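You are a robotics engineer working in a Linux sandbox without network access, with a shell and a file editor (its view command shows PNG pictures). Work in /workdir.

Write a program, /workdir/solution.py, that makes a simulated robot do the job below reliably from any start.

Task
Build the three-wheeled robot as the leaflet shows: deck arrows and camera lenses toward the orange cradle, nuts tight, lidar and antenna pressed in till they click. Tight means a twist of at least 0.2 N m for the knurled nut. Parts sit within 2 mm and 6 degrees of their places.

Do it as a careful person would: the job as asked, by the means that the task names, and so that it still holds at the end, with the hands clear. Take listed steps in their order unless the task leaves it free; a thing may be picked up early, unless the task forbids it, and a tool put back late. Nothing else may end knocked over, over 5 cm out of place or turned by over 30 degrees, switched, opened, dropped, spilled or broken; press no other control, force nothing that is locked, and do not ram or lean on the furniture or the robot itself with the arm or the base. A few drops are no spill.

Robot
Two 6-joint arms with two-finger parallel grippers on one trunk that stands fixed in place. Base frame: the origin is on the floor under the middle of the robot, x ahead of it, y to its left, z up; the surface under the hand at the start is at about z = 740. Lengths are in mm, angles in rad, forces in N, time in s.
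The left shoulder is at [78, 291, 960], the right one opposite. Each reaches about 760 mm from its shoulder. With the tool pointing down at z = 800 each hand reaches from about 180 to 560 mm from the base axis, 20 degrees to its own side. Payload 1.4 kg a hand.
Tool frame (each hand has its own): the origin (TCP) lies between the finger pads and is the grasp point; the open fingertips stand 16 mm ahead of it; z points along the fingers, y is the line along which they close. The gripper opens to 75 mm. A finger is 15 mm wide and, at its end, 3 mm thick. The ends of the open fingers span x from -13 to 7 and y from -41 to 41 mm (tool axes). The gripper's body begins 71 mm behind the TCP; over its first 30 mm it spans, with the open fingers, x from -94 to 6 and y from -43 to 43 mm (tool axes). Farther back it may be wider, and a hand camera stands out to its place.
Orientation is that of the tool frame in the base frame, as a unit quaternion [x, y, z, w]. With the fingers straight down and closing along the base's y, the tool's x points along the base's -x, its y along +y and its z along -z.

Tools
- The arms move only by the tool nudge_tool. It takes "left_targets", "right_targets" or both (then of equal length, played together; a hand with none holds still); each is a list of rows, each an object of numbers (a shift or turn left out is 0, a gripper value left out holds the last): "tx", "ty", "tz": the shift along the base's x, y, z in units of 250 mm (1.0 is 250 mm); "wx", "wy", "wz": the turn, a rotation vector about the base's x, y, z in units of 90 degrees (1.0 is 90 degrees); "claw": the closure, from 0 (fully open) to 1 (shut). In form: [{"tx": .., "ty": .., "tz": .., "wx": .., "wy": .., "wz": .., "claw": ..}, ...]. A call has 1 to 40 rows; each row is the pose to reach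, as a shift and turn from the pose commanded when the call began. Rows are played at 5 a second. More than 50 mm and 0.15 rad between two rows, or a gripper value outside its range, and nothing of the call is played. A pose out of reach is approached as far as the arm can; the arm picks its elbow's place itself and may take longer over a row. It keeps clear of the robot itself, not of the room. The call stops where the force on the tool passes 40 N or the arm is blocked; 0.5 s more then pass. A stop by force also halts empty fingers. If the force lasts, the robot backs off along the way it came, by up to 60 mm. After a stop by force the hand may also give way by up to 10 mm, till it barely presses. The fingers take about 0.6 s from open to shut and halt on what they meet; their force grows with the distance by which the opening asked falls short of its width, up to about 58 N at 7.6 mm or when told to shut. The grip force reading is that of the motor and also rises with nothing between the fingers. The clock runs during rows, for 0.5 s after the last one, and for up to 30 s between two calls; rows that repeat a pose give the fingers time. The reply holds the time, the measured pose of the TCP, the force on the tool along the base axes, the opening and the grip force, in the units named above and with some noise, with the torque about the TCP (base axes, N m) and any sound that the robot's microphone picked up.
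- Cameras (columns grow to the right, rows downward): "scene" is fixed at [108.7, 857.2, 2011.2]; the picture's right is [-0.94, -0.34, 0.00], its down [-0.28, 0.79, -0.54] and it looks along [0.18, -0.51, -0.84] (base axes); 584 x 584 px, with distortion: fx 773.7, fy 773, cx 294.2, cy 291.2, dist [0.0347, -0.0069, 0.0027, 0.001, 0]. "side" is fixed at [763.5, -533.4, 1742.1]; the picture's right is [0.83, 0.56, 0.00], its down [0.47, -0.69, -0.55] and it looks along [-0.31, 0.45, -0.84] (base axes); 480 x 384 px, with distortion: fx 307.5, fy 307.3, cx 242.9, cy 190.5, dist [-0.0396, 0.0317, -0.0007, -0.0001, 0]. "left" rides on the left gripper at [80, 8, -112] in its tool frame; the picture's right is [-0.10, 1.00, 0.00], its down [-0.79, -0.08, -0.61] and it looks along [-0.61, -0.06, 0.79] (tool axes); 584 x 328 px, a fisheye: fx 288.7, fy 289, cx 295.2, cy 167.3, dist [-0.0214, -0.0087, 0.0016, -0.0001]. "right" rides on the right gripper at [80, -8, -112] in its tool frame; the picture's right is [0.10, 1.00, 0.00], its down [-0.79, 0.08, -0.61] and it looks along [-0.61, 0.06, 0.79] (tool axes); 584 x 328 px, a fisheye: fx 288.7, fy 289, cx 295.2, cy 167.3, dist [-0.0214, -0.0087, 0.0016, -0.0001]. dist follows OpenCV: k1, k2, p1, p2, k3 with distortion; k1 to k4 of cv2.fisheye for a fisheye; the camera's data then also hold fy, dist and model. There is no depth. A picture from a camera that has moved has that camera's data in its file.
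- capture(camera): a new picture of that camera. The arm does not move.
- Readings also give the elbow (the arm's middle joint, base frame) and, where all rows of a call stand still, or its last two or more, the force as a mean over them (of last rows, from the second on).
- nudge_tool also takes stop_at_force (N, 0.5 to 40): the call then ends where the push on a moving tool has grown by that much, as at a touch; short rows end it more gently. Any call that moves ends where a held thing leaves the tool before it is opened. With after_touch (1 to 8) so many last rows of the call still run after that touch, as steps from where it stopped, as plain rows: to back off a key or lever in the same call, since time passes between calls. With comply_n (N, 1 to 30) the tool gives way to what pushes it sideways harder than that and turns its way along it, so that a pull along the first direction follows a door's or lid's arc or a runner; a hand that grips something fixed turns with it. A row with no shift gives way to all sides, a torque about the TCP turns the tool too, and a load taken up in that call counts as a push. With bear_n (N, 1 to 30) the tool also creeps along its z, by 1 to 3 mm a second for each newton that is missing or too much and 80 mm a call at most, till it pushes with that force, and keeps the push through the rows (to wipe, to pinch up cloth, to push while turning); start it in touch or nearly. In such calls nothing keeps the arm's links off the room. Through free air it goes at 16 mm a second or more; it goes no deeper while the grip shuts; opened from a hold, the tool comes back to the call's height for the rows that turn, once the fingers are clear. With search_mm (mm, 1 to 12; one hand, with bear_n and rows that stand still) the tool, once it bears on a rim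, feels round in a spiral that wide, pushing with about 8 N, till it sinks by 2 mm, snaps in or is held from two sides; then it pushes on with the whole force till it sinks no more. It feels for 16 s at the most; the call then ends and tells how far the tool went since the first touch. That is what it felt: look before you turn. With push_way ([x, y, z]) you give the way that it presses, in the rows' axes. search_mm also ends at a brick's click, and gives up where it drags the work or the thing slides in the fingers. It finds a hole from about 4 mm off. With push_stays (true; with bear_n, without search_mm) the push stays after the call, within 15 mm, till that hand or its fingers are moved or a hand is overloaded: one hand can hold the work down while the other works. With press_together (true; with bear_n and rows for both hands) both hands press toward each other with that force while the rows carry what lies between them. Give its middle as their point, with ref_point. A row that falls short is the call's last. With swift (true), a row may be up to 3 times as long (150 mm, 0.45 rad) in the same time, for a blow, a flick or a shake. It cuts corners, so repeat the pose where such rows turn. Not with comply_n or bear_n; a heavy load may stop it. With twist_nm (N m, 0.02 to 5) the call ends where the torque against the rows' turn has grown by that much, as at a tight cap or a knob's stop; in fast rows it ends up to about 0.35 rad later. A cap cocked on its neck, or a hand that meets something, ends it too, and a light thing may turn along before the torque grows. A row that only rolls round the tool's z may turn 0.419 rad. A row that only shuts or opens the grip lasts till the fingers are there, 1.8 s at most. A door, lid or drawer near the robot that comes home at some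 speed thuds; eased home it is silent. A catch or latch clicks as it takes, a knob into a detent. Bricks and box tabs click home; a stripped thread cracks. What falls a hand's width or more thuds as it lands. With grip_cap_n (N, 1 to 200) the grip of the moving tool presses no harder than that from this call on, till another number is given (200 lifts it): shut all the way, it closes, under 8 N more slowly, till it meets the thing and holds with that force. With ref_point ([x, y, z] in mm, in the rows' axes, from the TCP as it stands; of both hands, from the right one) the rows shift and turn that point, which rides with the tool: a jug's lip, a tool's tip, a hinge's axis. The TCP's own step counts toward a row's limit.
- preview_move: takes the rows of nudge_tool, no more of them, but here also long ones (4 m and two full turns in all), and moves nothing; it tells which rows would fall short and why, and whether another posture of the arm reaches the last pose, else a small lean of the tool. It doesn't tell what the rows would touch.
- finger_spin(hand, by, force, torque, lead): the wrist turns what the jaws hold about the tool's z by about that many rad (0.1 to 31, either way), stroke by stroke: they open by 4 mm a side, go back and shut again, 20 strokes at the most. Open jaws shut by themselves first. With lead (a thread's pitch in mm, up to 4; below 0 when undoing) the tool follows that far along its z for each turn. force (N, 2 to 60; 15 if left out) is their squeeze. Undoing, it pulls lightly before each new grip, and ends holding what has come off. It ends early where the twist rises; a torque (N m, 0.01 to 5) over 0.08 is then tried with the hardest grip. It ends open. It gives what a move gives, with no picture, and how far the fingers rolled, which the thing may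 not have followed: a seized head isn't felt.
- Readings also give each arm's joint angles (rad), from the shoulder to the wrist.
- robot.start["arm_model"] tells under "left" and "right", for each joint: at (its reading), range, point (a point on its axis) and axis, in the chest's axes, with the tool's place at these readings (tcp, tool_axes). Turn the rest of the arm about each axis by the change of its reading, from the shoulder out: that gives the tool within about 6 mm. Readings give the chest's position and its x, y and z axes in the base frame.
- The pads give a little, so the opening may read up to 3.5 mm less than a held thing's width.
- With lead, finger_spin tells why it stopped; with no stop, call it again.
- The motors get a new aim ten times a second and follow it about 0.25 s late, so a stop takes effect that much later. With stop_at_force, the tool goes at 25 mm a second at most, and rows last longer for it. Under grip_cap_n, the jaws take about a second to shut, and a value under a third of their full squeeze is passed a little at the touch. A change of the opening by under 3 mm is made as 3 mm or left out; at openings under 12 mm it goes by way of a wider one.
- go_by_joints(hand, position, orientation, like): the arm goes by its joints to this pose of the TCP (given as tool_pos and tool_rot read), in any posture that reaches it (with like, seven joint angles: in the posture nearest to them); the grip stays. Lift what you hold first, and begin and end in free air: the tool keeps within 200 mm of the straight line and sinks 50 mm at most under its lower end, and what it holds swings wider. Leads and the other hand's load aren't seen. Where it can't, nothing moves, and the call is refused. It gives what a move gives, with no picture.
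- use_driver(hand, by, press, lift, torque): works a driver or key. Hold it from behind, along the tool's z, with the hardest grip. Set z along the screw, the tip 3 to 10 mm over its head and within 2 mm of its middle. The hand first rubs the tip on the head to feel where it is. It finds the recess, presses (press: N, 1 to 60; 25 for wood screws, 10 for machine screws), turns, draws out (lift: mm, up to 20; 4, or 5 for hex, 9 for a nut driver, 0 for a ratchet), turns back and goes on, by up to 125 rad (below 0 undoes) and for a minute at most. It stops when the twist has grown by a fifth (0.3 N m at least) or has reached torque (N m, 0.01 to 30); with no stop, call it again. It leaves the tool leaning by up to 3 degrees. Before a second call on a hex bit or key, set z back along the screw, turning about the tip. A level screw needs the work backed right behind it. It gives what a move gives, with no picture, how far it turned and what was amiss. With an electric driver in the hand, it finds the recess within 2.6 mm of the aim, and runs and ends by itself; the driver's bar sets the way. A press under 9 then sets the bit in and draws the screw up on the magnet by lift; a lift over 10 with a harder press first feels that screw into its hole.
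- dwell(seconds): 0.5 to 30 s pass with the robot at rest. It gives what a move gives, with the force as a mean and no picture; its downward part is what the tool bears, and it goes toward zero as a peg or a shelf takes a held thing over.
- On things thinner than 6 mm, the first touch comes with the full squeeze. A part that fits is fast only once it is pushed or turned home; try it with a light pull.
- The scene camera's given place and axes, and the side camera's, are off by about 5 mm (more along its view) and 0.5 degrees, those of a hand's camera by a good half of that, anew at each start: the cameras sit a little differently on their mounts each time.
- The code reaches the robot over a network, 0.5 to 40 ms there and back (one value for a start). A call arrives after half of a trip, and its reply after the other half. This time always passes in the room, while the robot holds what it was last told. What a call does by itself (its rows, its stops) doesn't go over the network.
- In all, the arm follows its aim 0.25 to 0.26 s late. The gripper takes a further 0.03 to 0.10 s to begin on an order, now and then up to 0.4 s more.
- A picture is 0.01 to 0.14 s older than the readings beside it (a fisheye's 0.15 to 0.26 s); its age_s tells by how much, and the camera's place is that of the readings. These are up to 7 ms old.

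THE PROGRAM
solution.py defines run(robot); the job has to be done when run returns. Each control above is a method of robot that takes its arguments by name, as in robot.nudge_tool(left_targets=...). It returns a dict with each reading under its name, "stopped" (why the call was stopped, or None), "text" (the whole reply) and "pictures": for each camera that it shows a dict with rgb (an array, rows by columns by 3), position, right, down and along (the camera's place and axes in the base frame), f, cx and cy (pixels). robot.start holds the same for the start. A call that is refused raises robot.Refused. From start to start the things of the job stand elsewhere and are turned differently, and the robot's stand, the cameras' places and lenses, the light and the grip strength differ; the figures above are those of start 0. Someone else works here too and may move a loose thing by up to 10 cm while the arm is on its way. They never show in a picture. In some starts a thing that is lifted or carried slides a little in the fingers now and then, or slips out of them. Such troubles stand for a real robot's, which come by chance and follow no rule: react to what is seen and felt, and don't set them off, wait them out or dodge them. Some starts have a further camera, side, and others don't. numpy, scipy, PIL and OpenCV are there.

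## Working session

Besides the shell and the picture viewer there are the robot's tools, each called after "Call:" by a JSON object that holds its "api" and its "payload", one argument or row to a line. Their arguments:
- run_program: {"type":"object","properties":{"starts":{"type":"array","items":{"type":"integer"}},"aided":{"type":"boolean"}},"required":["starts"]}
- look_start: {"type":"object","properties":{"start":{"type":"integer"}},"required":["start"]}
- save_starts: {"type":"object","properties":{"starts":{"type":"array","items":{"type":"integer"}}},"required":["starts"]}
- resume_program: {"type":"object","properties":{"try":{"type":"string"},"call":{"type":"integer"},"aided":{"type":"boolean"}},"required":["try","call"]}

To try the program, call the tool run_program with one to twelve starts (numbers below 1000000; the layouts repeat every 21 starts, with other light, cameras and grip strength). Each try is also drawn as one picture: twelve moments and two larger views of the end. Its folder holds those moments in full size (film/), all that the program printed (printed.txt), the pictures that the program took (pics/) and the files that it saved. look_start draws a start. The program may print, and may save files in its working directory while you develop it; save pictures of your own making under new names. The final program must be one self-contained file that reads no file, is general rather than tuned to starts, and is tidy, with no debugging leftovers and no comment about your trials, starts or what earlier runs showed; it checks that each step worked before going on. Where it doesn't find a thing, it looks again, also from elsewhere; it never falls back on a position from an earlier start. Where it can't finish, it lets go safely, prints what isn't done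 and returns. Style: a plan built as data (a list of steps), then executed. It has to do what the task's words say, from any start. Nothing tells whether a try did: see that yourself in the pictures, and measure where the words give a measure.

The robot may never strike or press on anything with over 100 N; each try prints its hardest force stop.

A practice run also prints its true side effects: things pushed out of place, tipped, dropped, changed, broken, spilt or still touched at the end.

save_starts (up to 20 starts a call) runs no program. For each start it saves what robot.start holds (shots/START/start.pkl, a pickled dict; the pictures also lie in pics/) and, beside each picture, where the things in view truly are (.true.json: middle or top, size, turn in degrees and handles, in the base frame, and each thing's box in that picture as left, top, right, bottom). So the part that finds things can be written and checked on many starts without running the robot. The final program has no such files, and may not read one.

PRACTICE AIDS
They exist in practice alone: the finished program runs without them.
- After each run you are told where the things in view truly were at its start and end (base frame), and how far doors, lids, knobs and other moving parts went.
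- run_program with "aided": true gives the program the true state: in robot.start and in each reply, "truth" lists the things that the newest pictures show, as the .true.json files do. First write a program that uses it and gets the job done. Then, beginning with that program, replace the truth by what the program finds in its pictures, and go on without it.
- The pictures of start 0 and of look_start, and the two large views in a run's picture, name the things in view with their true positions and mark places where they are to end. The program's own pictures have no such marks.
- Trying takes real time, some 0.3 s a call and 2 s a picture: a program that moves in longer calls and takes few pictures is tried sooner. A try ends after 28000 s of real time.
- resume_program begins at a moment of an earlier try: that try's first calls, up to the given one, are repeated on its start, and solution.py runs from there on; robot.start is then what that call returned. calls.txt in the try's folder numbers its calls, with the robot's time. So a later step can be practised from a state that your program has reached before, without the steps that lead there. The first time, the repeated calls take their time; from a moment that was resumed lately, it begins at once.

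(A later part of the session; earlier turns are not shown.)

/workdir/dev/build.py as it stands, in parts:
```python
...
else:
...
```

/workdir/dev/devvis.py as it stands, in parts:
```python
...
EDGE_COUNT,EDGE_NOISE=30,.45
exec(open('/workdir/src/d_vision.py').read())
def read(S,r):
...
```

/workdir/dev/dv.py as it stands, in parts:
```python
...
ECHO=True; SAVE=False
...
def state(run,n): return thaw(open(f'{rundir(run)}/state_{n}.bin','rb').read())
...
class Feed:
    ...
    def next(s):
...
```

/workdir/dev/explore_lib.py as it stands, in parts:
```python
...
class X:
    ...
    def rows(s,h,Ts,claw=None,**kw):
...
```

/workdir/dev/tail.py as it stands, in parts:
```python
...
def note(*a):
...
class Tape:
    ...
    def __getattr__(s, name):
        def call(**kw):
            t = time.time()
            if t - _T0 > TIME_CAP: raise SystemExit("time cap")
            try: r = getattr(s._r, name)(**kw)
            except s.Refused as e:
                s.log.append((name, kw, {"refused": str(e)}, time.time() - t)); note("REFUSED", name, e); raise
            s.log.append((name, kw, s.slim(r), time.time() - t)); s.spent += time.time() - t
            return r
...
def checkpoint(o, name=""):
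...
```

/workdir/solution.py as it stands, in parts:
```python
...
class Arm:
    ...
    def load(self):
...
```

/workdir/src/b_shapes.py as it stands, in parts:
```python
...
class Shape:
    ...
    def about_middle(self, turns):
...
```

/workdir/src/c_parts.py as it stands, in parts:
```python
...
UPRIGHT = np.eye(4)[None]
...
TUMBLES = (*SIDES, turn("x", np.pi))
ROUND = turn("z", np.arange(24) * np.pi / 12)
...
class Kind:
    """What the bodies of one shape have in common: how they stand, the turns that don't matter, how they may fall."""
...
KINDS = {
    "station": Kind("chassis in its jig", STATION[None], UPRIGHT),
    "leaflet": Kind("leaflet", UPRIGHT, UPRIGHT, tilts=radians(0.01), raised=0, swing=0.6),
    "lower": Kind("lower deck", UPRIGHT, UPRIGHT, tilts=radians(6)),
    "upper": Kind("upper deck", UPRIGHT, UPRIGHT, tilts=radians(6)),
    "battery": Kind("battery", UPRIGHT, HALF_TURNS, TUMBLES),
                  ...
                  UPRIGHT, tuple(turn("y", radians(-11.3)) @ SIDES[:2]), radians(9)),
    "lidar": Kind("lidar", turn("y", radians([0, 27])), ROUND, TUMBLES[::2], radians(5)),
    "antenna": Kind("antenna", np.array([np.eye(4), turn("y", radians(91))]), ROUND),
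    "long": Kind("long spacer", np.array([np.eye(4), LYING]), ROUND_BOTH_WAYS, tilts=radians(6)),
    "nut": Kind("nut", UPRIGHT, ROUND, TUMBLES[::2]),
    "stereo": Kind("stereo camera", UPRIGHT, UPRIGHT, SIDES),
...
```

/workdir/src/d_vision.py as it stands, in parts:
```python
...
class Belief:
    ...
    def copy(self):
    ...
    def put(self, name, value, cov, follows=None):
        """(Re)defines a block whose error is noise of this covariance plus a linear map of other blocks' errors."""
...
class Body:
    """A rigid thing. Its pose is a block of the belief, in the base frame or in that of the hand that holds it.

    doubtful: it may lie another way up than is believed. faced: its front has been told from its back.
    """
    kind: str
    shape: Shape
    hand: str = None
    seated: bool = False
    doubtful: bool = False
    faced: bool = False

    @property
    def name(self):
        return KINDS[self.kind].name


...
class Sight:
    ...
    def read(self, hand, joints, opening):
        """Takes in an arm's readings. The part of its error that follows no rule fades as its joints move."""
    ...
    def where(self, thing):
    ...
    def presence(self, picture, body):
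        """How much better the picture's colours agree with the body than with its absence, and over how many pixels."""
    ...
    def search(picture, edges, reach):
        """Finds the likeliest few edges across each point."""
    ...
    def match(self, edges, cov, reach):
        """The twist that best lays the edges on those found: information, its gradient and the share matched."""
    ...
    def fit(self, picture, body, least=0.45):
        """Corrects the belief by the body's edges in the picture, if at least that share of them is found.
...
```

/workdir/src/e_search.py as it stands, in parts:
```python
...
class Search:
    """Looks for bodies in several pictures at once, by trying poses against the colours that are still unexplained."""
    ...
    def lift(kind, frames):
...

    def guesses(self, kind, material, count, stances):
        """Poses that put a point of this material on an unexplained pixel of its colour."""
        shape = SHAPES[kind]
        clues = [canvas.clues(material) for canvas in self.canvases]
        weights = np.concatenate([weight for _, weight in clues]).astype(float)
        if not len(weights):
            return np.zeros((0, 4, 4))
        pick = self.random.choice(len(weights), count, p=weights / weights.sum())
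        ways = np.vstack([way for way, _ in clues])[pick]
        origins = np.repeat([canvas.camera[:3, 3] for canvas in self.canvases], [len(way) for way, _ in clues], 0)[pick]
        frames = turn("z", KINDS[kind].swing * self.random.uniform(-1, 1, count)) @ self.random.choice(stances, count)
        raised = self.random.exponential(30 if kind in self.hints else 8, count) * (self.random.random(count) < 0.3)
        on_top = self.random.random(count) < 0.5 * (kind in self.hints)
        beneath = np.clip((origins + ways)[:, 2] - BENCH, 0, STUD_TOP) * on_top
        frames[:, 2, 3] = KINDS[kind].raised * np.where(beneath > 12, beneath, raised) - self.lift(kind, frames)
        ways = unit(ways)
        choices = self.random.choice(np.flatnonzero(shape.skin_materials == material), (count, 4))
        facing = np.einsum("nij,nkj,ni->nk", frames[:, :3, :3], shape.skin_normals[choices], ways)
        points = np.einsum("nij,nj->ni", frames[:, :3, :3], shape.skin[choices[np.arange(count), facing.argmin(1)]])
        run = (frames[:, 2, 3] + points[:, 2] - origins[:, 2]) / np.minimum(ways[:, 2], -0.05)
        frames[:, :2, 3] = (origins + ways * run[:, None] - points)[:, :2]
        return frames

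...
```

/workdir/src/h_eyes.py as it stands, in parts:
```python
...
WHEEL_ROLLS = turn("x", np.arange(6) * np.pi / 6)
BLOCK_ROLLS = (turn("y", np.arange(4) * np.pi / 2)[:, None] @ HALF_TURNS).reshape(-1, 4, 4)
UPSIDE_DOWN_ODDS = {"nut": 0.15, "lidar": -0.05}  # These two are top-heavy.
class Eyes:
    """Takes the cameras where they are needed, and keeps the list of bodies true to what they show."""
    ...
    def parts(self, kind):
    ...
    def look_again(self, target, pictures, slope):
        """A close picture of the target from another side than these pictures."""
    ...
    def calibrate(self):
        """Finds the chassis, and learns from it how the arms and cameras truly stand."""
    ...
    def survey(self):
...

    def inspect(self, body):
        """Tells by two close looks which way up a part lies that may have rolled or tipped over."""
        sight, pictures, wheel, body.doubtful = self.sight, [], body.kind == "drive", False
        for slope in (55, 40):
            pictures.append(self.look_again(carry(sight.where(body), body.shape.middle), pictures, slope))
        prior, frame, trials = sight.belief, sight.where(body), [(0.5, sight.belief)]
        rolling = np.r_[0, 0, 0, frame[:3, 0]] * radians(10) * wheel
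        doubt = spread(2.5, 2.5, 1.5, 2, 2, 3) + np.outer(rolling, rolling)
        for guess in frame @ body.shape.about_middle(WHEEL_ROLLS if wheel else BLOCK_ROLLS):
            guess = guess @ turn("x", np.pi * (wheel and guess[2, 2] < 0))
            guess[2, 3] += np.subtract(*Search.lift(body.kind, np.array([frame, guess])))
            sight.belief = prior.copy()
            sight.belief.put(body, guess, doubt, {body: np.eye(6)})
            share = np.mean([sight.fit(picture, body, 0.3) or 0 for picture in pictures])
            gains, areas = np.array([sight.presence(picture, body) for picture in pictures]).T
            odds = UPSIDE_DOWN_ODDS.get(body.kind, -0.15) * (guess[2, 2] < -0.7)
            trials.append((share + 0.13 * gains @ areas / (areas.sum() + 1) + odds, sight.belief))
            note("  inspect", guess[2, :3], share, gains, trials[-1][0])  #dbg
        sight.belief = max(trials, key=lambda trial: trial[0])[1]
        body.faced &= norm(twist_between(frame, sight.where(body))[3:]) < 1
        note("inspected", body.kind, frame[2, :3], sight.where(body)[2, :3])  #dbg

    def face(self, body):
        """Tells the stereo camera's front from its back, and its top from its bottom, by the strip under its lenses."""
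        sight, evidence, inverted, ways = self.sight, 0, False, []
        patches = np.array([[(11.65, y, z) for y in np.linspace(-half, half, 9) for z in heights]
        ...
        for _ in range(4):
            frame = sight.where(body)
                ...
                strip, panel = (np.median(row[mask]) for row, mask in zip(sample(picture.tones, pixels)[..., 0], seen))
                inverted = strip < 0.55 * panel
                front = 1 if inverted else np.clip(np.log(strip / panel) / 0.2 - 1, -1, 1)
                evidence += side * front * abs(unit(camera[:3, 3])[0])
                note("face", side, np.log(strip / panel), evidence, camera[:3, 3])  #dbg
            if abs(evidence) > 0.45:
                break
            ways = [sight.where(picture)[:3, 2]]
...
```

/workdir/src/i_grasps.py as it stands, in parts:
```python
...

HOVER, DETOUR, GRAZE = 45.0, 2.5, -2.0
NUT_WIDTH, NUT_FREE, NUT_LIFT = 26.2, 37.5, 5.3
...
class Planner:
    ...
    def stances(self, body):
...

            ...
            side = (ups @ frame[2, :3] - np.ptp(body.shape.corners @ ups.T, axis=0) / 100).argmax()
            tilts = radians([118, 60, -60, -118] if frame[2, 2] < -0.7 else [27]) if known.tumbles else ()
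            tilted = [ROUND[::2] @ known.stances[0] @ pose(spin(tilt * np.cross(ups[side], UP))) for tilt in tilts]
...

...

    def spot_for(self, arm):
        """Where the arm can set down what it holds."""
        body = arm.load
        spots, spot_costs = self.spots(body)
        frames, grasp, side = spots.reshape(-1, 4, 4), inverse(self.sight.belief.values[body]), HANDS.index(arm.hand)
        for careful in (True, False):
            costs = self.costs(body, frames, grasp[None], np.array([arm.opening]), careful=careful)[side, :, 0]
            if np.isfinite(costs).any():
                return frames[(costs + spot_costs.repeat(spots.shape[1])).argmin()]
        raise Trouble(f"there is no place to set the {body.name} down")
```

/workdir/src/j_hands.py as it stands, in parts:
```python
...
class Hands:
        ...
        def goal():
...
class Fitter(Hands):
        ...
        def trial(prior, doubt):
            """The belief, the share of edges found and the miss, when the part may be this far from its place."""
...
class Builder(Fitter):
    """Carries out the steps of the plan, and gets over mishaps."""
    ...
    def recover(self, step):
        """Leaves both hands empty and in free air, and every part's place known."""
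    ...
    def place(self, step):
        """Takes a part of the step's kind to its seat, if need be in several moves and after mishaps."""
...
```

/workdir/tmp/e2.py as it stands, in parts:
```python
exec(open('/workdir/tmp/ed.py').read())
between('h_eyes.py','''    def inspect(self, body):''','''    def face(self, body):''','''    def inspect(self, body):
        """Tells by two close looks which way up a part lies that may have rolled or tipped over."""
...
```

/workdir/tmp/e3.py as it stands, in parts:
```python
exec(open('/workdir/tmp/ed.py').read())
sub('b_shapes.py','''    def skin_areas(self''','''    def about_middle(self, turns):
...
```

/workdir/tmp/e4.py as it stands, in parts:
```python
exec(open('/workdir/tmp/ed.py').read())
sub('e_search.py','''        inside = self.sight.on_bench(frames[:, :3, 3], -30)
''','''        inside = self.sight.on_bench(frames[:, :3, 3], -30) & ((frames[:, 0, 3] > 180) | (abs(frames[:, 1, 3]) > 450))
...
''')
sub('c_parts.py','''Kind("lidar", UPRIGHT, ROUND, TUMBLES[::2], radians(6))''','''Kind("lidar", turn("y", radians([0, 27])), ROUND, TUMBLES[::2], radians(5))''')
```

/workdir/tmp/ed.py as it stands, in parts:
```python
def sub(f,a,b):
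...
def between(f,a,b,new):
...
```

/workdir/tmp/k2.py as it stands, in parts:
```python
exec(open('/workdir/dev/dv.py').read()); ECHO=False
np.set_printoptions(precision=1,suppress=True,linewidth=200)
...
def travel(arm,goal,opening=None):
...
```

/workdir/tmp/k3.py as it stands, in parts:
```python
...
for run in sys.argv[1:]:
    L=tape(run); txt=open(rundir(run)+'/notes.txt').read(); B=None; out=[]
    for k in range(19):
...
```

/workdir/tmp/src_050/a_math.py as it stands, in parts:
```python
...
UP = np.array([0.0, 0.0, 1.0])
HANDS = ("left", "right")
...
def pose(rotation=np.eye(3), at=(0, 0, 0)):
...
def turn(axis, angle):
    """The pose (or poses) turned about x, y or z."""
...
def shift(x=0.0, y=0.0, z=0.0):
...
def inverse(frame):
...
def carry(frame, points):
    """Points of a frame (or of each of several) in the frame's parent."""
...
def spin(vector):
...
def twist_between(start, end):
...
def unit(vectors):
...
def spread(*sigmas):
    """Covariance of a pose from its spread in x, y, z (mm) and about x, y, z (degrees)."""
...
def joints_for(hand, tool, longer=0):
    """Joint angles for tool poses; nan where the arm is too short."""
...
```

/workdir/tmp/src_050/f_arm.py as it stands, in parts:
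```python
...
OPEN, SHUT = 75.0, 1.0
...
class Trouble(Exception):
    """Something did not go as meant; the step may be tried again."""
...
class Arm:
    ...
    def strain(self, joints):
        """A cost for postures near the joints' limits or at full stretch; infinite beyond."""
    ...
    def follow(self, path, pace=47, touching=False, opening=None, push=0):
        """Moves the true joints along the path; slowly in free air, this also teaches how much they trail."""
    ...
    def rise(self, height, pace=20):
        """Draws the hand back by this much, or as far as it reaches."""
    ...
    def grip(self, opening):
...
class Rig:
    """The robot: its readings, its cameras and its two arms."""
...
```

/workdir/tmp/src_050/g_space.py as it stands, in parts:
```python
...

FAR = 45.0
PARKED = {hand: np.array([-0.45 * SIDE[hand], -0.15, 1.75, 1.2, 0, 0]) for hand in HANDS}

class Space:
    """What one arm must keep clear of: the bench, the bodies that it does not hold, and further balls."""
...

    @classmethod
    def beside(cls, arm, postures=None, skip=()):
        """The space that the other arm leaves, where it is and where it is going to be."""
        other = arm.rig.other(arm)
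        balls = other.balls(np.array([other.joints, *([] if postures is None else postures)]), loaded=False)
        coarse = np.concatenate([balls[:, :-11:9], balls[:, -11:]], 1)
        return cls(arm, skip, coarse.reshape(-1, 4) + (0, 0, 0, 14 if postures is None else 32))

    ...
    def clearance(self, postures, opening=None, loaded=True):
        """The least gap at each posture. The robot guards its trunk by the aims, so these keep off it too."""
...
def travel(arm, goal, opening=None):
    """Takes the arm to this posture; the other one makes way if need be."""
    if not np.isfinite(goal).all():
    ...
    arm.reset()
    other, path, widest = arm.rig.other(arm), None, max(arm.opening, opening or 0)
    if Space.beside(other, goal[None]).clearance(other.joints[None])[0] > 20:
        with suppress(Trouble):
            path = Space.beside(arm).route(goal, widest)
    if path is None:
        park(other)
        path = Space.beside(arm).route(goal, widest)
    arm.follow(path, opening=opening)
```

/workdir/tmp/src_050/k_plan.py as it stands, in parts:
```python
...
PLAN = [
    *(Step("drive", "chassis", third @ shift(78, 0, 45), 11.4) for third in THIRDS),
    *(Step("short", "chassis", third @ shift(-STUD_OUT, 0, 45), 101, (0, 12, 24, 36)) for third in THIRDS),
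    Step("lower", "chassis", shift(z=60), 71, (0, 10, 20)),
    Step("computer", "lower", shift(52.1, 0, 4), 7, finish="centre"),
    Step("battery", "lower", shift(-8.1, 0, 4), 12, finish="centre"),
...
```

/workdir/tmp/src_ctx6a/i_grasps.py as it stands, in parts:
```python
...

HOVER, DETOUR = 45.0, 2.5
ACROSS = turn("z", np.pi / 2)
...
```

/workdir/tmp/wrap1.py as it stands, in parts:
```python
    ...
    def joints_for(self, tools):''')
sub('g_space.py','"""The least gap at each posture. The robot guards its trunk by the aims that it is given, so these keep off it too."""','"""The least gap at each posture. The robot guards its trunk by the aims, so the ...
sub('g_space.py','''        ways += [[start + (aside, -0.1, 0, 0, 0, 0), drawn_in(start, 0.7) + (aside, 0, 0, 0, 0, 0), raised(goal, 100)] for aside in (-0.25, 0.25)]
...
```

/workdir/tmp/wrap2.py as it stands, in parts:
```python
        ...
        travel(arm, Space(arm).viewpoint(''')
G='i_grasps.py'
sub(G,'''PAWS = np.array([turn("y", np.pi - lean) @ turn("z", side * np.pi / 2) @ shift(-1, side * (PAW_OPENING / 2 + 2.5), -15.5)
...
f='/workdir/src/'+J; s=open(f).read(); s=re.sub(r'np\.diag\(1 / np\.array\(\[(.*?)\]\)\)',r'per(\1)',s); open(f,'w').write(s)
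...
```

```bash
cd /workdir && pkill -f k3.py; cp -r src tmp/src_051 && cat > tmp/e1.py <<'EOF'
exec(open('/workdir/tmp/ed.py').read())
sub('g_space.py','''    """Takes the arm to this posture; the other one makes way if need be."""''','''    """Takes the arm to this posture, more slowly if there is little room; the other one makes way if need be."""''')
sub('g_space.py','''max(arm.opening, opening or 0)
''','''max(arm.opening, opening or 0)
    room = Space(arm).clearance(goal[None], widest, loaded=False)[0]
    if room < GRAZE:
        raise Trouble(f"there is no room for the {arm.hand} hand")
''')
sub('g_space.py','    arm.follow(path, opening=opening)','    arm.follow(path, np.interp(room, (8, 20), (21, 47)), opening=opening)')
sub('g_space.py','FAR = 45.0\n','FAR, GRAZE = 45.0, -2.0\n')
sub('i_grasps.py','HOVER, DETOUR, GRAZE = 45.0, 2.5, -2.0','HOVER, DETOUR = 45.0, 2.5')
sub('i_grasps.py','radians([118, 60, -60, -118] if frame[2, 2] < -0.7 else [27])','radians([100, 60, -60, -100] if frame[2, 2] < -0.7 else [27])')
s=open('/workdir/src/i_grasps.py').read(); i=s.index('    def spot_for(self, arm):')
open('/workdir/src/i_grasps.py','w').write(s[:i]+'''    def spot_for(self, arm):
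        """Where the arm can set down what it holds: tilted, if the part has turned in the fingers too far for that."""
        body = arm.load
        spots, spot_costs = self.spots(body)
        rests, grasp, side = spots.reshape(-1, 4, 4), inverse(self.sight.belief.values[body]), HANDS.index(arm.hand)
        for tilt in radians([0, 15, -15, 30, -30, 50, -50, 70, -70]):
            frames = Search.sunk(body.kind, rests @ body.shape.about_middle(pose(spin(tilt * grasp[:3, 1]))), rests)
            costs = self.costs(body, frames, grasp[None], np.array([arm.opening]))[side, :, 0]
            if np.isfinite(costs).any():
                return frames[(costs + spot_costs.repeat(spots.shape[1])).argmin()]
        raise Trouble(f"there is no place to set the {body.name} down")
'''+s[i:].split('down")\n',1)[1])
sub('e_search.py','''    def guesses(self, kind''','''    @classmethod
    def sunk(cls, kind, frames, like):
        """These poses, moved up or down till their lowest points are as high as at those poses."""
        return shift(z=cls.lift(kind, like) - cls.lift(kind, frames)) @ frames

    def guesses(self, kind''')
sub('c_parts.py','Kind("nut", UPRIGHT, ROUND, TUMBLES[::2])','Kind("nut", UPRIGHT, ROUND, (turn("y", radians(38)), *TUMBLES[3:]))')
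sub('c_parts.py','ROUND, TUMBLES[::2], radians(5))','ROUND, TUMBLES[3:], radians(5))')
between('h_eyes.py','    def inspect(self, body):','    def face(self, body):','''    def lookalikes(self, body):
        """The poses in which the part would look much the same from afar."""
        frame, known = self.sight.where(body), KINDS[body.kind]
        if body.kind == "drive":
            frames = frame @ body.shape.about_middle(WHEEL_ROLLS)
            frames = frames @ turn("x", np.pi * (frames[:, 2, 2] < 0))
        elif len(known.turns) < len(ROUND):
            frames = frame @ body.shape.about_middle(BLOCK_ROLLS)
        else:
            stances = [ROUND[::3 if abs(way[2, 2]) < 0.99 else 24] @ way for way in (*known.stances, *known.tumbles)]
            frames = pose(at=carry(frame, body.shape.middle)) @ np.concatenate(stances) @ shift(*-body.shape.middle)
        return Search.sunk(body.kind, frames, frame[None])

    def inspect(self, body):
        """Tells by two close looks which way up a part lies that may have rolled or tipped over."""
        sight, pictures, body.doubtful, body.inspected = self.sight, [], False, True
        for slope in (55, 40):
            pictures.append(self.look_again(carry(sight.where(body), body.shape.middle), pictures, slope))
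        prior, frame, trials = sight.belief, sight.where(body), [(0.5, sight.belief)]
        rolling = np.r_[0, 0, 0, frame[:3, 0]] * radians(10) * (body.kind == "drive")
        doubt = spread(2.5, 2.5, 1.5, 2, 2, 3 + len(KINDS[body.kind].turns) // 2) + np.outer(rolling, rolling)
        for guess in self.lookalikes(body):
            sight.belief = prior.copy()
            sight.belief.put(body, guess, doubt, {body: np.eye(6)})
            share = np.mean([sight.fit(picture, body, 0.3) or 0 for picture in pictures])
            gains, areas = np.array([sight.presence(picture, body) for picture in pictures]).T
            odds = UPSIDE_DOWN_ODDS.get(body.kind, -0.15) * (guess[2, 2] < -0.7)
            trials.append((share + 0.13 * gains @ areas / (areas.sum() + 1) + odds, sight.belief))
            note("  inspect", guess[2, :3], share, gains, trials[-1][0])  #dbg
        sight.belief = max(trials, key=lambda trial: trial[0])[1]
        body.faced &= norm(twist_between(frame, sight.where(body))[3:]) < 1
        note("inspected", body.kind, frame[2, :3], sight.where(body)[2, :3])  #dbg

''')
EOF
cat tmp/ed.py; python tmp/e1.py; sed -n '/def face/,$p' src/h_eyes.py | head -5; grep -n "def about_middle" -A4 src/b_shapes.py; grep -n "self.corners\|self.edge_points" src/b_shapes.py
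```

```text
def sub(f,a,b):
    f='/workdir/src/'+f if '/' not in f else f
    s=open(f).read(); assert s.count(a)==1,(f,s.count(a),a); open(f,'w').write(s.replace(a,b))
def between(f,a,b,new):
    f='/workdir/src/'+f if '/' not in f else f
    s=open(f).read(); i=s.index(a); j=s.index(b,i) if b else len(s); open(f,'w').write(s[:i]+new+s[j:])
    def face(self, body):
        """Tells the stereo camera's front from its back, and its top from its bottom, by the strip under its lenses."""
        sight, evidence, inverted, ways = self.sight, 0, False, []
        patches = np.array([[(11.65, y, z) for y in np.linspace(-half, half, 9) for z in heights]
                            for half, heights in ((25, (3.5, 5.5, 7.5)), (12, (17.5, 19.5, 21.5)))])
118:    def about_middle(self, turns):
119-        return pose(at=self.middle) @ turns @ pose(at=-self.middle)
120-
121-    def skin_areas(self, count=None):
122-        """The area that each of the first points of the skin stands for."""
73:        self.corners = np.vstack([points for points, _ in solids])
74:        self.middle = (self.corners.min(0) + self.corners.max(0)) / 2
75:        self.radius = norm(self.corners - self.middle, axis=1).max()
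95:        a, b = self.corners[self.edge_ends.T]
96:        self.edge_points, self.edge_ways = a + (b - a) * self.edge_part, unit(b - a)
```

```bash
cd /workdir && cat > tmp/e2.py <<'EOF'
exec(open('/workdir/tmp/ed.py').read())
sub('h_eyes.py','''        sight, evidence, inverted, ways = self.sight, 0, False, []
''','''        sight, evidence, inverted, ways, unsure = self.sight, 0, False, [], body.inspected
''')
sub('h_eyes.py','''                inverted = strip < 0.55 * panel
                front = 1 if inverted else np.clip(np.log(strip / panel) / 0.2 - 1, -1, 1)
                evidence += side * front * abs(unit(camera[:3, 3])[0])
''','''                if unsure and abs(np.log(strip / panel)) > 0.5:
                    inverted, unsure = strip < panel, False
                front = np.clip(np.log(panel / strip if inverted else strip / panel) / 0.2 - 1 - inverted, -1, 1)
                evidence += side * front * abs(unit(camera[:3, 3])[0])
''')
sub('h_eyes.py','''            if abs(evidence) > 0.45:
''','''            if abs(evidence) > 0.45 and not unsure:
''')
sub('h_eyes.py','''        rolling = np.r_[0, 0, 0, frame[:3, 0]] * radians(10) * (body.kind == "drive")
        doubt = spread(2.5, 2.5, 1.5, 2, 2, 3 + len(KINDS[body.kind].turns) // 2) + np.outer(rolling, rolling)
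''','''        rolling = np.r_[0, 0, 0, frame[:3, 0] if body.kind == "drive" else UP] * radians(10)
        doubt = spread(2.5, 2.5, 1.5, 2, 2, 3) + np.outer(rolling, rolling)
''')
sub('d_vision.py','''    doubtful: it may lie another way up than is believed. faced: its front has been told from its back.
''','''    doubtful: it may lie another way up than is believed. inspected: it has been looked at closely for that reason.
    faced: its front has been told from its back.
''')
sub('d_vision.py','''    faced: bool = False
''','''    inspected: bool = False
    faced: bool = False
''')
EOF
python tmp/e2.py
cat > tmp/i4.py <<'EOF'
exec(open('/workdir/dev/dv.py').read()); ECHO=False
import re
part=int(sys.argv[1]); rows=[]
for d in sorted(glob.glob('/workdir/runs/051_*')):
    ls=open(d+'/notes.txt').read().split('\n')
    for l,l2 in zip(ls,ls[1:]):
        m=re.match(r'\[(\d+) .*inspected (\w+) \[',l)
        if m and m[2] in sys.argv[2:]:
            p=np.array(re.search(r'TRUTH \[(.*?)\]',l2)[1].split(),float); ts=[np.array(t.replace('(','').replace(')','').split(),float) for t in re.findall(r'\(\([^()]*\)[^()]*\)',l2)]
            ts=[t[4] for t in ts if norm(t[:2]-p[:2])<30]
            rows.append((m[2],'051_'+d.split('start')[-1],int(m[1]),tuple(p),ts[0] if ts else None))
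for kind,run,n,p,t in sorted(rows)[part::2]:
    E=state(run,n); S=E.sight; body=min(E.parts(kind),key=lambda b:norm(S.where(b)[:3,3]-p))
    P=E.album[-2:]; f=S.where(body); E.look_again=lambda t,ps,s:P[len(ps)]
    _NOTES.clear(); t0=time.time(); E.inspect(body); g=S.where(body)
    ms=[float(l.split()[-1]) for l in _NOTES if '  inspect' in l]
    ang=lambda f:np.degrees(np.arccos(f[2,2].clip(-1,1))).round()
    print(kind,run,n,ang(f),'->',ang(g),'truth',t,' '.join('%2.0f'%(100*m) for m in ms),'%.0fs'%(time.time()-t0),flush=True)
EOF
(python tmp/i4.py 0 nut lidar > tmp/o0.txt 2>&1 &); python tmp/i4.py 1 nut lidar; sleep 5; cat tmp/o0.txt
```

```text
lidar 051_14 944 180.0 -> 180.0 truth None 89 32 50 28 44 50 52 33 33 34 34 35 35 32 58 31 34 112 4s
lidar 051_18 1231 25.0 -> 26.0 truth None 64 33 63 107 96 52 26 32 32 38 53 46 28 37 35 35 35 29 4s
lidar 051_7 1096 26.0 -> 26.0 truth None 39 35 61 108 55 29 31 34 34 41 41 33 36 36 38 39 38 34 4s
lidar 051_8 1241 2.0 -> 2.0 truth None 102 38 37 41 54 45 42 42 23 25 30 22 20 20 45 22 27 41 4s
lidar 051_8 1412 1.0 -> 1.0 truth None 96 42 42 53 41 37 36 33 36 25 20 37 15 23 19 26 22 63 4s
nut 051_1 1601 24.0 -> 37.0 truth 38.0 84 67 64 78 77 79 130 127 68 64 66 60 60 64 61 65 62 65 1s
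nut 051_14 577 1.0 -> 0.0 truth 0.0 151 77 69 95 97 101 101 100 76 102 94 100 96 82 92 104 97 118 1s
nut 051_14 1075 1.0 -> 1.0 truth 0.0 141 86 54 83 85 87 88 93 86 77 80 81 91 85 83 83 90 107 1s
nut 051_14 1192 2.0 -> 39.0 truth 38.0 59 42 46 47 71 73 78 57 60 66 53 54 69 69 47 49 48 31 1s
nut 051_18 91 6.0 -> 38.0 truth None 18 110 111 26 16 11 14 24 30 22 28 41 36 16 46 40 22 33 1s
nut 051_18 279 1.0 -> 1.0 truth 0.0 132 81 73 70 69 69 70 73 87 67 74 48 69 70 56 53 71 97 1s
nut 051_19 351 178.0 -> 178.0 truth 180.0 113 88 60 61 57 50 85 91 88 63 89 90 66 58 20 60 95 136 1s
nut 051_19 619 179.0 -> 178.0 truth None 116 87 92 91 87 91 62 89 88 56 46 14 58 66 104 98 93 129 1s
nut 051_19 686 179.0 -> 179.0 truth 180.0 119 66 91 67 96 63 56 67 69 55 50 56 22 54 56 75 101 148 1s
nut 051_4 210 6.0 -> 38.0 truth 38.0 25 115 32 26 21 20 24 50 115 47 46 68 52 22 24 31 54 38 1s
nut 051_4 570 89.0 -> 39.0 truth 39.0 47 123 88 55 66 47 60 65 69 54 51 52 48 54 71 76 48 32 1s
nut 051_4 635 94.0 -> 39.0 truth 39.0 58 129 128 90 61 73 74 82 83 67 77 68 88 79 78 81 77 46 1s
nut 051_4 665 5.0 -> 39.0 truth 39.0 47 119 121 55 31 41 45 62 67 59 53 48 53 59 54 66 53 41 1s
nut 051_4 802 16.0 -> 39.0 truth 39.0 60 119 120 43 22 20 25 51 72 53 33 70 28 47 28 52 36 35 1s
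nut 051_4 937 1.0 -> 1.0 truth None 152 96 95 96 93 95 92 93 95 95 98 92 101 97 78 92 104 116 1s
nut 051_4 967 87.0 -> 39.0 truth 39.0 42 119 118 19 57 14 21 26 50 27 30 29 28 46 50 15 41 30 1s
nut 051_4 997 97.0 -> 39.0 truth 39.0 68 120 109 84 60 31 25 64 70 43 63 61 53 60 74 76 75 29 1s
nut 051_4 1141 84.0 -> 39.0 truth 39.0 45 121 119 64 41 40 25 52 76 61 32 52 66 75 54 36 50 40 1s
nut 051_4 1276 86.0 -> 38.0 truth 39.0 74 124 124 67 38 69 65 71 73 46 59 55 79 61 62 75 59 46 1s
nut 051_4 1332 7.0 -> 38.0 truth 39.0 47 119 118 66 62 56 46 50 55 51 57 47 26 67 55 69 49 42 1s
nut 051_4 1432 96.0 -> 38.0 truth 39.0 45 119 118 77 69 36 23 68 70 43 34 72 70 62 58 57 44 29 1s
nut 051_4 1462 83.0 -> 38.0 truth 39.0 67 121 121 73 65 43 28 30 76 63 65 30 33 61 64 57 34 28 1s
nut 051_4 1579 0.0 -> 0.0 truth None 154 104 100 102 104 101 100 96 103 101 105 100 100 99 95 98 106 121 1s
nut 051_4 1647 93.0 -> 38.0 truth 39.0 39 115 114 67 24 36 40 47 53 46 34 48 32 50 49 52 47 35 1s
nut 051_4 1712 179.0 -> 179.0 truth None 115 60 63 86 59 92 57 47 60 59 71 51 54 58 57 57 70 138 1s
nut 051_6 481 1.0 -> 1.0 truth 0.0 133 88 87 92 92 86 88 87 91 84 87 85 92 87 63 89 73 107 1s
nut 051_7 1371 0.0 -> 0.0 truth 0.0 153 63 86 92 100 98 97 97 67 74 86 90 72 89 88 92 87 119 1s
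nut 051_8 92 179.0 -> 179.0 truth None 106 57 45 54 82 42 75 48 61 64 53 17 17 48 54 89 56 142 1s
nut 051_8 144 180.0 -> 180.0 truth None -52 -52 -52 -52 -52 -52 -52 -52 -52 -52 -52 -52 -52 -52 -52 -52 -52 -37 1s
lidar 051_1 1656 1.0 -> 1.0 truth None 105 54 33 23 38 42 39 38 24 21 26 21 40 39 19 20 41 67 3s
lidar 051_14 1015 92.0 -> 92.0 truth None 39 58 40 39 37 35 31 33 38 39 57 41 97 40 39 59 74 31 3s
lidar 051_19 486 1.0 -> 1.0 truth None 113 28 44 45 41 41 56 53 44 26 27 22 38 43 38 24 21 68 3s
lidar 051_8 1108 26.0 -> 27.0 truth None 43 47 45 99 100 39 40 44 46 49 49 45 40 45 49 49 49 40 4s
lidar 051_8 1265 1.0 -> 1.0 truth None 100 37 43 42 21 33 30 30 17 18 41 37 13 22 17 20 20 54 4s
nut 051_1 833 7.0 -> 38.0 truth 38.0 78 86 88 132 123 86 82 80 80 90 69 70 64 69 82 87 86 65 1s
nut 051_14 571 90.0 -> 38.0 truth None 45 65 51 67 27 14 50 54 62 -1 10 59 56  1 43 60 13 45 0s
nut 051_14 593 1.0 -> 1.0 truth 0.0 93 37 55 53 46 33 33 28 39 28 35 32 34 47 51 35 37 75 1s
nut 051_14 1105 5.0 -> 40.0 truth 38.0 62 47 45 49 74 97 98 48 64 50 51 60 51 47 33 55 51 36 1s
nut 051_14 1244 2.0 -> 39.0 truth 38.0 59 58 61 46 70 73 78 42 61 53 54 76 68 66 46 48 48 33 1s
nut 051_18 114 7.0 -> 38.0 truth None 15 91 93 17  8  7 10 19 26 21 22 22 35 14 16 20 20 27 1s
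nut 051_18 364 1.0 -> 1.0 truth 0.0 88 57 39 51 31 52 51 50 35 15 33 36 54 30 54 38 38 74 1s
nut 051_19 584 178.0 -> 178.0 truth 180.0 108 86 84 88 89 85 62 64 63 58 58 47 25 66 71 93 96 131 1s
nut 051_19 653 178.0 -> 179.0 truth 180.0 113 88 87 97 92 61 88 89 66 96 58 23 56 63 98 60 70 138 1s
nut 051_4 195 175.0 -> 38.0 truth 38.0 59 133 133 51 51 49 56 59 133 54 49 63 52 50 51 58 50 71 1s
nut 051_4 520 83.0 -> 39.0 truth 39.0 36 115 53 50 40 45 37 23 26 40 41 56 35 57 33 38 74 34 1s
nut 051_4 585 89.0 -> 39.0 truth 39.0 23 129 127 49 36 15 20 48 54 39 50 20 20 25 48 47 25 31 1s
nut 051_4 650 88.0 -> 39.0 truth 39.0 20 124 124 52 59 43 19 51 55 30 28 44 47 25 69 69 48 31 1s
nut 051_4 751 5.0 -> 39.0 truth 39.0 45 130 129 65 25 42 44 46 57 60 31 50 36 55 49 46 72 30 1s
nut 051_4 931 5.0 -> 40.0 truth 39.0 27 122 121 50 26 24 22 25 50 50 40 45 26 66 62 66 44 36 1s
nut 051_4 952 92.0 -> 39.0 truth 39.0 46 120 120 67 45 24 27 48 73 61 57 50 22 72 57 54 53 38 1s
nut 051_4 982 91.0 -> 38.0 truth 39.0 48 136 135 59 49 44 47 51 59 48 64 61 48 62 65 76 28 37 1s
nut 051_4 1012 0.0 -> 39.0 truth 39.0 43 115 116 47 39 21 44 47 52 35 50 42 44 48 49 44 29 40 1s
nut 051_4 1147 0.0 -> 0.0 truth None 156 99 99 97 95 93 93 94 68 95 94 96 81 99 93 95 107 120 1s
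nut 051_4 1282 1.0 -> 1.0 truth None 135 83 77 82 84 82 89 88 82 82 57 51 81 83 82 58 40 107 1s
nut 051_4 1347 86.0 -> 39.0 truth 39.0 42 124 122 57 65 46 47 48 59 57 64 54 51 74 69 74 52 29 1s
nut 051_4 1447 88.0 -> 39.0 truth 39.0 43 126 125 50 13 14 39 44 52 52 27 30 65 50 15 18 24 29 1s
nut 051_4 1573 96.0 -> 39.0 truth 39.0 47 122 120 52 63 37 20 50 61 31 60 32 26 51 74 72 34 30 1s
nut 051_4 1597 6.0 -> 39.0 truth 39.0 49 136 137 57 49 27 43 51 73 62 49 28 73 65 67 51 58 59 1s
nut 051_4 1675 178.0 -> 178.0 truth 180.0 123 93 57 61 55 49 94 69 76 51 57 66 58 51 55 46 60 159 1s
nut 051_4 1747 179.0 -> 178.0 truth 180.0 119 71 61 53 89 96 85 91 67 63 71 53 45 54 49 39 49 148 1s
nut 051_6 512 23.0 -> 37.0 truth 38.0 58 65 60 54 75 113 111 99 58 69 76 69 76 52 54 58 50 35 1s
nut 051_7 1398 22.0 -> 37.0 truth 38.0 107 68 70 84 88 109 139 135 86 82 85 80 88 82 80 86 96 92 1s
nut 051_8 112 180.0 -> 180.0 truth None 103 70 63 65 43 87 83 57 65 62 52 58 60 18 23 61 61 139 1s
nut 051_8 1030 24.0 -> 35.0 truth None 92 76 100 94 98 134 138 117 71 86 90 80 87 69 67 90 88 46 1s
```

```bash
cd /workdir && sed -i "s/'n':\[/'n':[('nut',13,Y(38)),/" tmp/p2.py && (timeout 550 python tmp/p2.py n > tmp/o0.txt 2>&1 &); timeout 550 python tmp/p2.py bs; cat tmp/o0.txt; grep -av "   fit\|TEXT\|candidate\|checkpoint\|  rub\|  inspect\|hover\|approach\|  doubt" runs/051_start6/notes.txt | cut -c1-200 | sed 's/  */ /g' | awk '/^\[884 /{f=1} f{print}' | head -34
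```

```text
battery [-1.  0.  0.] ['71F 0s', '71F 0s', '71F 0s', '71>90 71F 2s', '71>27  1s', '71F 0s']
battery [-0.  0. -1.] ['71>100 71F 1s', '71>100 71F 1s', '71>100 71F 1s', '71>100 71F 1s', '71>100 71F 2s', '71>100 71F 1s']
computer [-1.  0.  0.] ['55>90 55F 1s', '55F 0s', '55>90 55F 1s', '55>90 55F 1s', '55>90 55F 1s', '55F 0s']
computer [-0.  0. -1.] ['- 1s', '55>100 55F 1s', '55>100 55F 2s', '55>100 55F 2s', '55>100 55F 3s', '55>100 55F 3s']
stereo [-1.  0.  0.] ['65>27  1s', '65>27  1s', '65>27  1s', '65>27  1s', '65>27  1s', '65>27  1s']
stereo [1. 0. 0.] ['65F 0s', '65>27  1s', '65>90 65F 1s', '65>90 65F 2s', '65F 0s', '65>90 65F 3s']
stereo [-0.  0. -1.] ['65>90 65>27  2s', '65>90 65>27  2s', '65>90 65>27  2s', '65>90 65>27  3s', '65>100 65F 2s', '65>100 65F 2s']
nut [-1.  0.  1.] ['26F 0s', '26F 0s', '26F 0s', '26F 0s', '26F 0s', '26F 0s']
[884 1513s] inspected computer [0.01 0.02 1. ] [-0.01 -0. -1. ]
[884 1513s] TRUTH [431.06 154.18 761.14] None
[884 1517s] plan computer direct inf best 9.48 pick 1.90 seat 1.80
[884 1517s] move left 55.20 False [418.76 369.13 762.41] [-17.13 30.92 137.27 -30.43 13.05 13.22] [ -0.93 48.9 92.21 48.64 -14.45 57.93]
[891 1525s] pick miss [ 1.85 -0.26 -0.69 -0.03 -0. 0.01] above 22.16 opening 67.20
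[893 1526s] gripped 55.00 55.20 59.60
[896 1530s] see (0.84) 0.62 0.83
[896 1530s] see (0.84) 0.69 0.83
[896 1531s] see (0.47) 20.90 0.22
[899 1536s] see (0.84) 0.55 0.83
[899 1536s] see (0.84) 0.83 0.83
[899 1537s] see (0.00) 0.00 0.30
[901 1539s] set down [-1.33 -0.17 0.63 -0.15 0.23 -0.18]
[904 1542s] relocate (computer) ([419.76 369.83 762.4 ])
[910 1549s] found computer ([404.97 394.45 743.6 ])
[916 1557s] inspected computer [ 0.04 -0.01 1. ] [-0.02 0.01 -1. ]
[916 1557s] TRUTH [405.22 394.82 761.45] (((406.00 399.00 751.00) -150.00 180))
[916 1559s] plan computer direct inf best 9.05 pick 1.35 seat 1.80
[916 1559s] move left 55.20 False [327.29 538.34 762.41] [ 29.11 37.86 113.83 28.31 43.27 88. ] [ 50.22 53.3 83.65 56.81 10.22 -38.68]
[923 1567s] pick miss [ 0.91 -1.16 0.31 0.05 -0.17 0.16] above 20.48 opening 66.20
[925 1568s] gripped 55.00 55.20 58.30
[928 1572s] see (0.81) 0.92 0.80
[928 1572s] see (0.81) 1.02 0.80
[928 1572s] see (0.81) 1.11 0.79
[931 1579s] see (0.83) 1.62 0.80
[931 1579s] see (0.83) 2.12 0.80
[931 1579s] see (0.00) 0.00 0.30
[933 1582s] set down [ 1.09 -0.12 1.08 0. -0.04 -0.28]
[936 1584s] relocate (computer) ([326.63 537.93 762.05])
[942 1592s] found computer ([327.81 509.24 743.35])
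[948 1600s] inspected computer [0. 0.01 1. ] [ 0.02 -0. -1. ]
[948 1600s] TRUTH [327.69 510.21 761.79] (((329.00 513.00 751.00) 0.00 180))
[948 1601s] plan computer direct inf best 10.61 pick 1.78 seat 1.80
[948 1601s] move left 55.20 False [357.38 568.97 762.41] [ 22.7 28.53 135.61 -4.88 -42.35 -59.15] [ 53.31 52.75 84.36 50.29 14.93 -65.84]
```

```bash
cd /workdir && sleep 60; cat tmp/o0.txt; cat > dev/m_drop3.py <<'EOF'
NAMES = {"drive": "drive unit", "stereo": "stereo camera", "battery": "robot battery", "computer": "robot computer", "nut": "knurled nut"}
class Arrived(BaseException): pass
def dev_main(robot):
    B = Builder(Eyes(Rig(robot))); eyes, S, rig = B.eyes, B.sight, B.rig; rnd = np.random.default_rng(int(abs(robot.start["left_tool_pos"][0] * 10 + robot.start["right_tool_pos"][1] * 100)) + 1)
    eyes.calibrate(); eyes.survey(); checkpoint(eyes, "surveyed")
    def truth(kind):
        try:
            for e in _TAPE.log[:-8:-1]:
                ts = e[2].get("truth") or []; ts = next(v for v in ts.values() if isinstance(v, list)) if isinstance(ts, dict) else ts
                ts = [(t["centre"], t["yaw"], t.get("tilt", 0)) for t in ts if t["name"] == NAMES.get(kind)]
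                if ts: return ts
        except Exception: pass
    pending = []; pick0, inspect0 = B.pick, Eyes.inspect
    def inspect(self, body):
        inspect0(self, body); note("TRUTH", S.where(body)[:3, 3], truth(body.kind)); checkpoint(eyes, "inspected")
    Eyes.inspect = inspect
    def pick(body, move):
        if not pick0(body, move): return False
        if not pending: return True
        pending.pop(); arm, kind = move.arm, body.kind
        for other in eyes.parts(kind): other.spare = other is not body
        arm.rise(HOVER, pace=15); spots = B.planner.spots(body)[0][:, 0]
        n = 4000; places = carry(spots, body.shape.middle[None])[:, 0]; places = places[abs(places[:, 1]) <= max(470, abs(places[:, 1]).min())]
        frames = pose(spin(unit(rnd.normal(size=(n, 3)) * (1, 1, 0)) * rnd.uniform(0, 1.6, (n, 1))), places[rnd.integers(len(places), size=n)] + UP * rnd.uniform(45, 85)) @ turn("z", rnd.uniform(0, 6.3, n)) @ shift(*-body.shape.middle)
        q = arm.joints_for(frames @ inverse(S.belief.values[body])); ok = np.flatnonzero(arm.strain(q) < 1)[:300]
        ok = ok[Space(arm).clearance(q[ok]) > 22]
        if not len(ok): note("NO DROP"); return True
        lean = abs(frames[ok, 2, 1 if kind == "drive" else 0]) if kind != "nut" else 1 - frames[ok, 2, 2]
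        travel(arm, q[ok[np.argmin(abs(lean - (rnd.uniform(0.7, 1) if kind != "nut" else rnd.uniform(0.1, 0.5))))]]); note("DROP", kind, S.where(body)[:3, 3], S.where(body)[2, :3])
        arm.grip(OPEN); arm.rise(30)
        raise Trouble(f"dropped {kind}")
    def insert(arm, step, move): raise Arrived()
    cand0 = B.candidates
    B.pick, B.insert, B.candidates = pick, insert, lambda step: [b for b in cand0(step) if not getattr(b, "spare", False)] or cand0(step)
    frame0 = B.seat_frame
    B.seat_frame = lambda step: S.where(eyes.chassis) @ shift(z={"chassis": 0, "lower": 150, "upper": 150}[step.base]) @ step.frame
    for step in [PLAN[k] for _ in range(3) for k in rnd.permutation([7, 8, 13, 18])]:
        note("=== STEP", 0, step.kind); pending[:] = [1]
        try: B.place(step)
        except Arrived: result = "DONE"
        except rig.troubles as trouble: result = "FAILED"
        try: B.recover(step)
        except rig.troubles as trouble: note("TROUBLE in recover", trouble)
        note(result, step.kind, truth(step.kind)); print(result, step.kind, [t[2] for t in truth(step.kind) or []])
        for b in eyes.parts(step.kind): b.doubtful = False
        checkpoint(eyes)
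EOF
sed -i 's/raise SystemExit("time cap")/raise TimeCap()/' dev/tail.py; grep -n "TimeCap\|traceback" dev/tail.py
```

```text
nut [-1.  0.  1.] ['26F 0s', '26F 0s', '26F 0s', '26F 0s', '26F 0s', '26F 0s']
nut [ 0.  0. -1.] ['26>100 26F 16s', '26>100 26F 9s', '26>100 26F 16s', '26>100 26F 16s', '26>100 26F 20s', '26>100 26F 12s']
nut [0. 1. 0.] ['26F 0s', '26F 0s', '26F 0s', '26F 0s', '26F 0s', '26>90 26F 6s']
4:import pickle, time, traceback, io, base64, zlib, os
27:            if t - _T0 > TIME_CAP: raise TimeCap()
63:        note(traceback.format_exc()); print(traceback.format_exc()[-300:])
```

```bash
cd /workdir && pkill -f p2.py; sed -i 's/raise TimeCap()/raise SystemExit("time cap")/; s/print(traceback.format_exc()\[-300:\])/print(traceback.format_exc().strip().split("\\n")[-1])/' dev/tail.py && sed -i 's/"lower": 150, "upper": 150/"lower": 60, "upper": 114/' dev/m_drop3.py && python dev/build.py dev/m_drop3.py TIME_CAP=2100 MAX_MISHAPS=5 && python -c "import ast;ast.parse(open('solution.py').read())" && cat > tmp/k4.py <<'EOF'
exec(open('/workdir/dev/dv.py').read()); ECHO=False
for n in (629,1299):
    E=state('051_7',n); S=E.sight; B=Builder(E)
    for arm in E.rig.arms.values():
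        if arm.load:
            t=time.time(); f=B.planner.spot_for(arm); print(arm.load.kind,f[:3,3],f[2,:3],time.time()-t)
EOF
python tmp/k4.py
```

```text
built 3034 lines
stereo [ 357.34 -593.13  742.99] [0.26 0.   0.97] 0.11736631393432617
antenna [324.99  39.29 748.55] [-0.25  0.05  0.97] 0.08783793449401855
```

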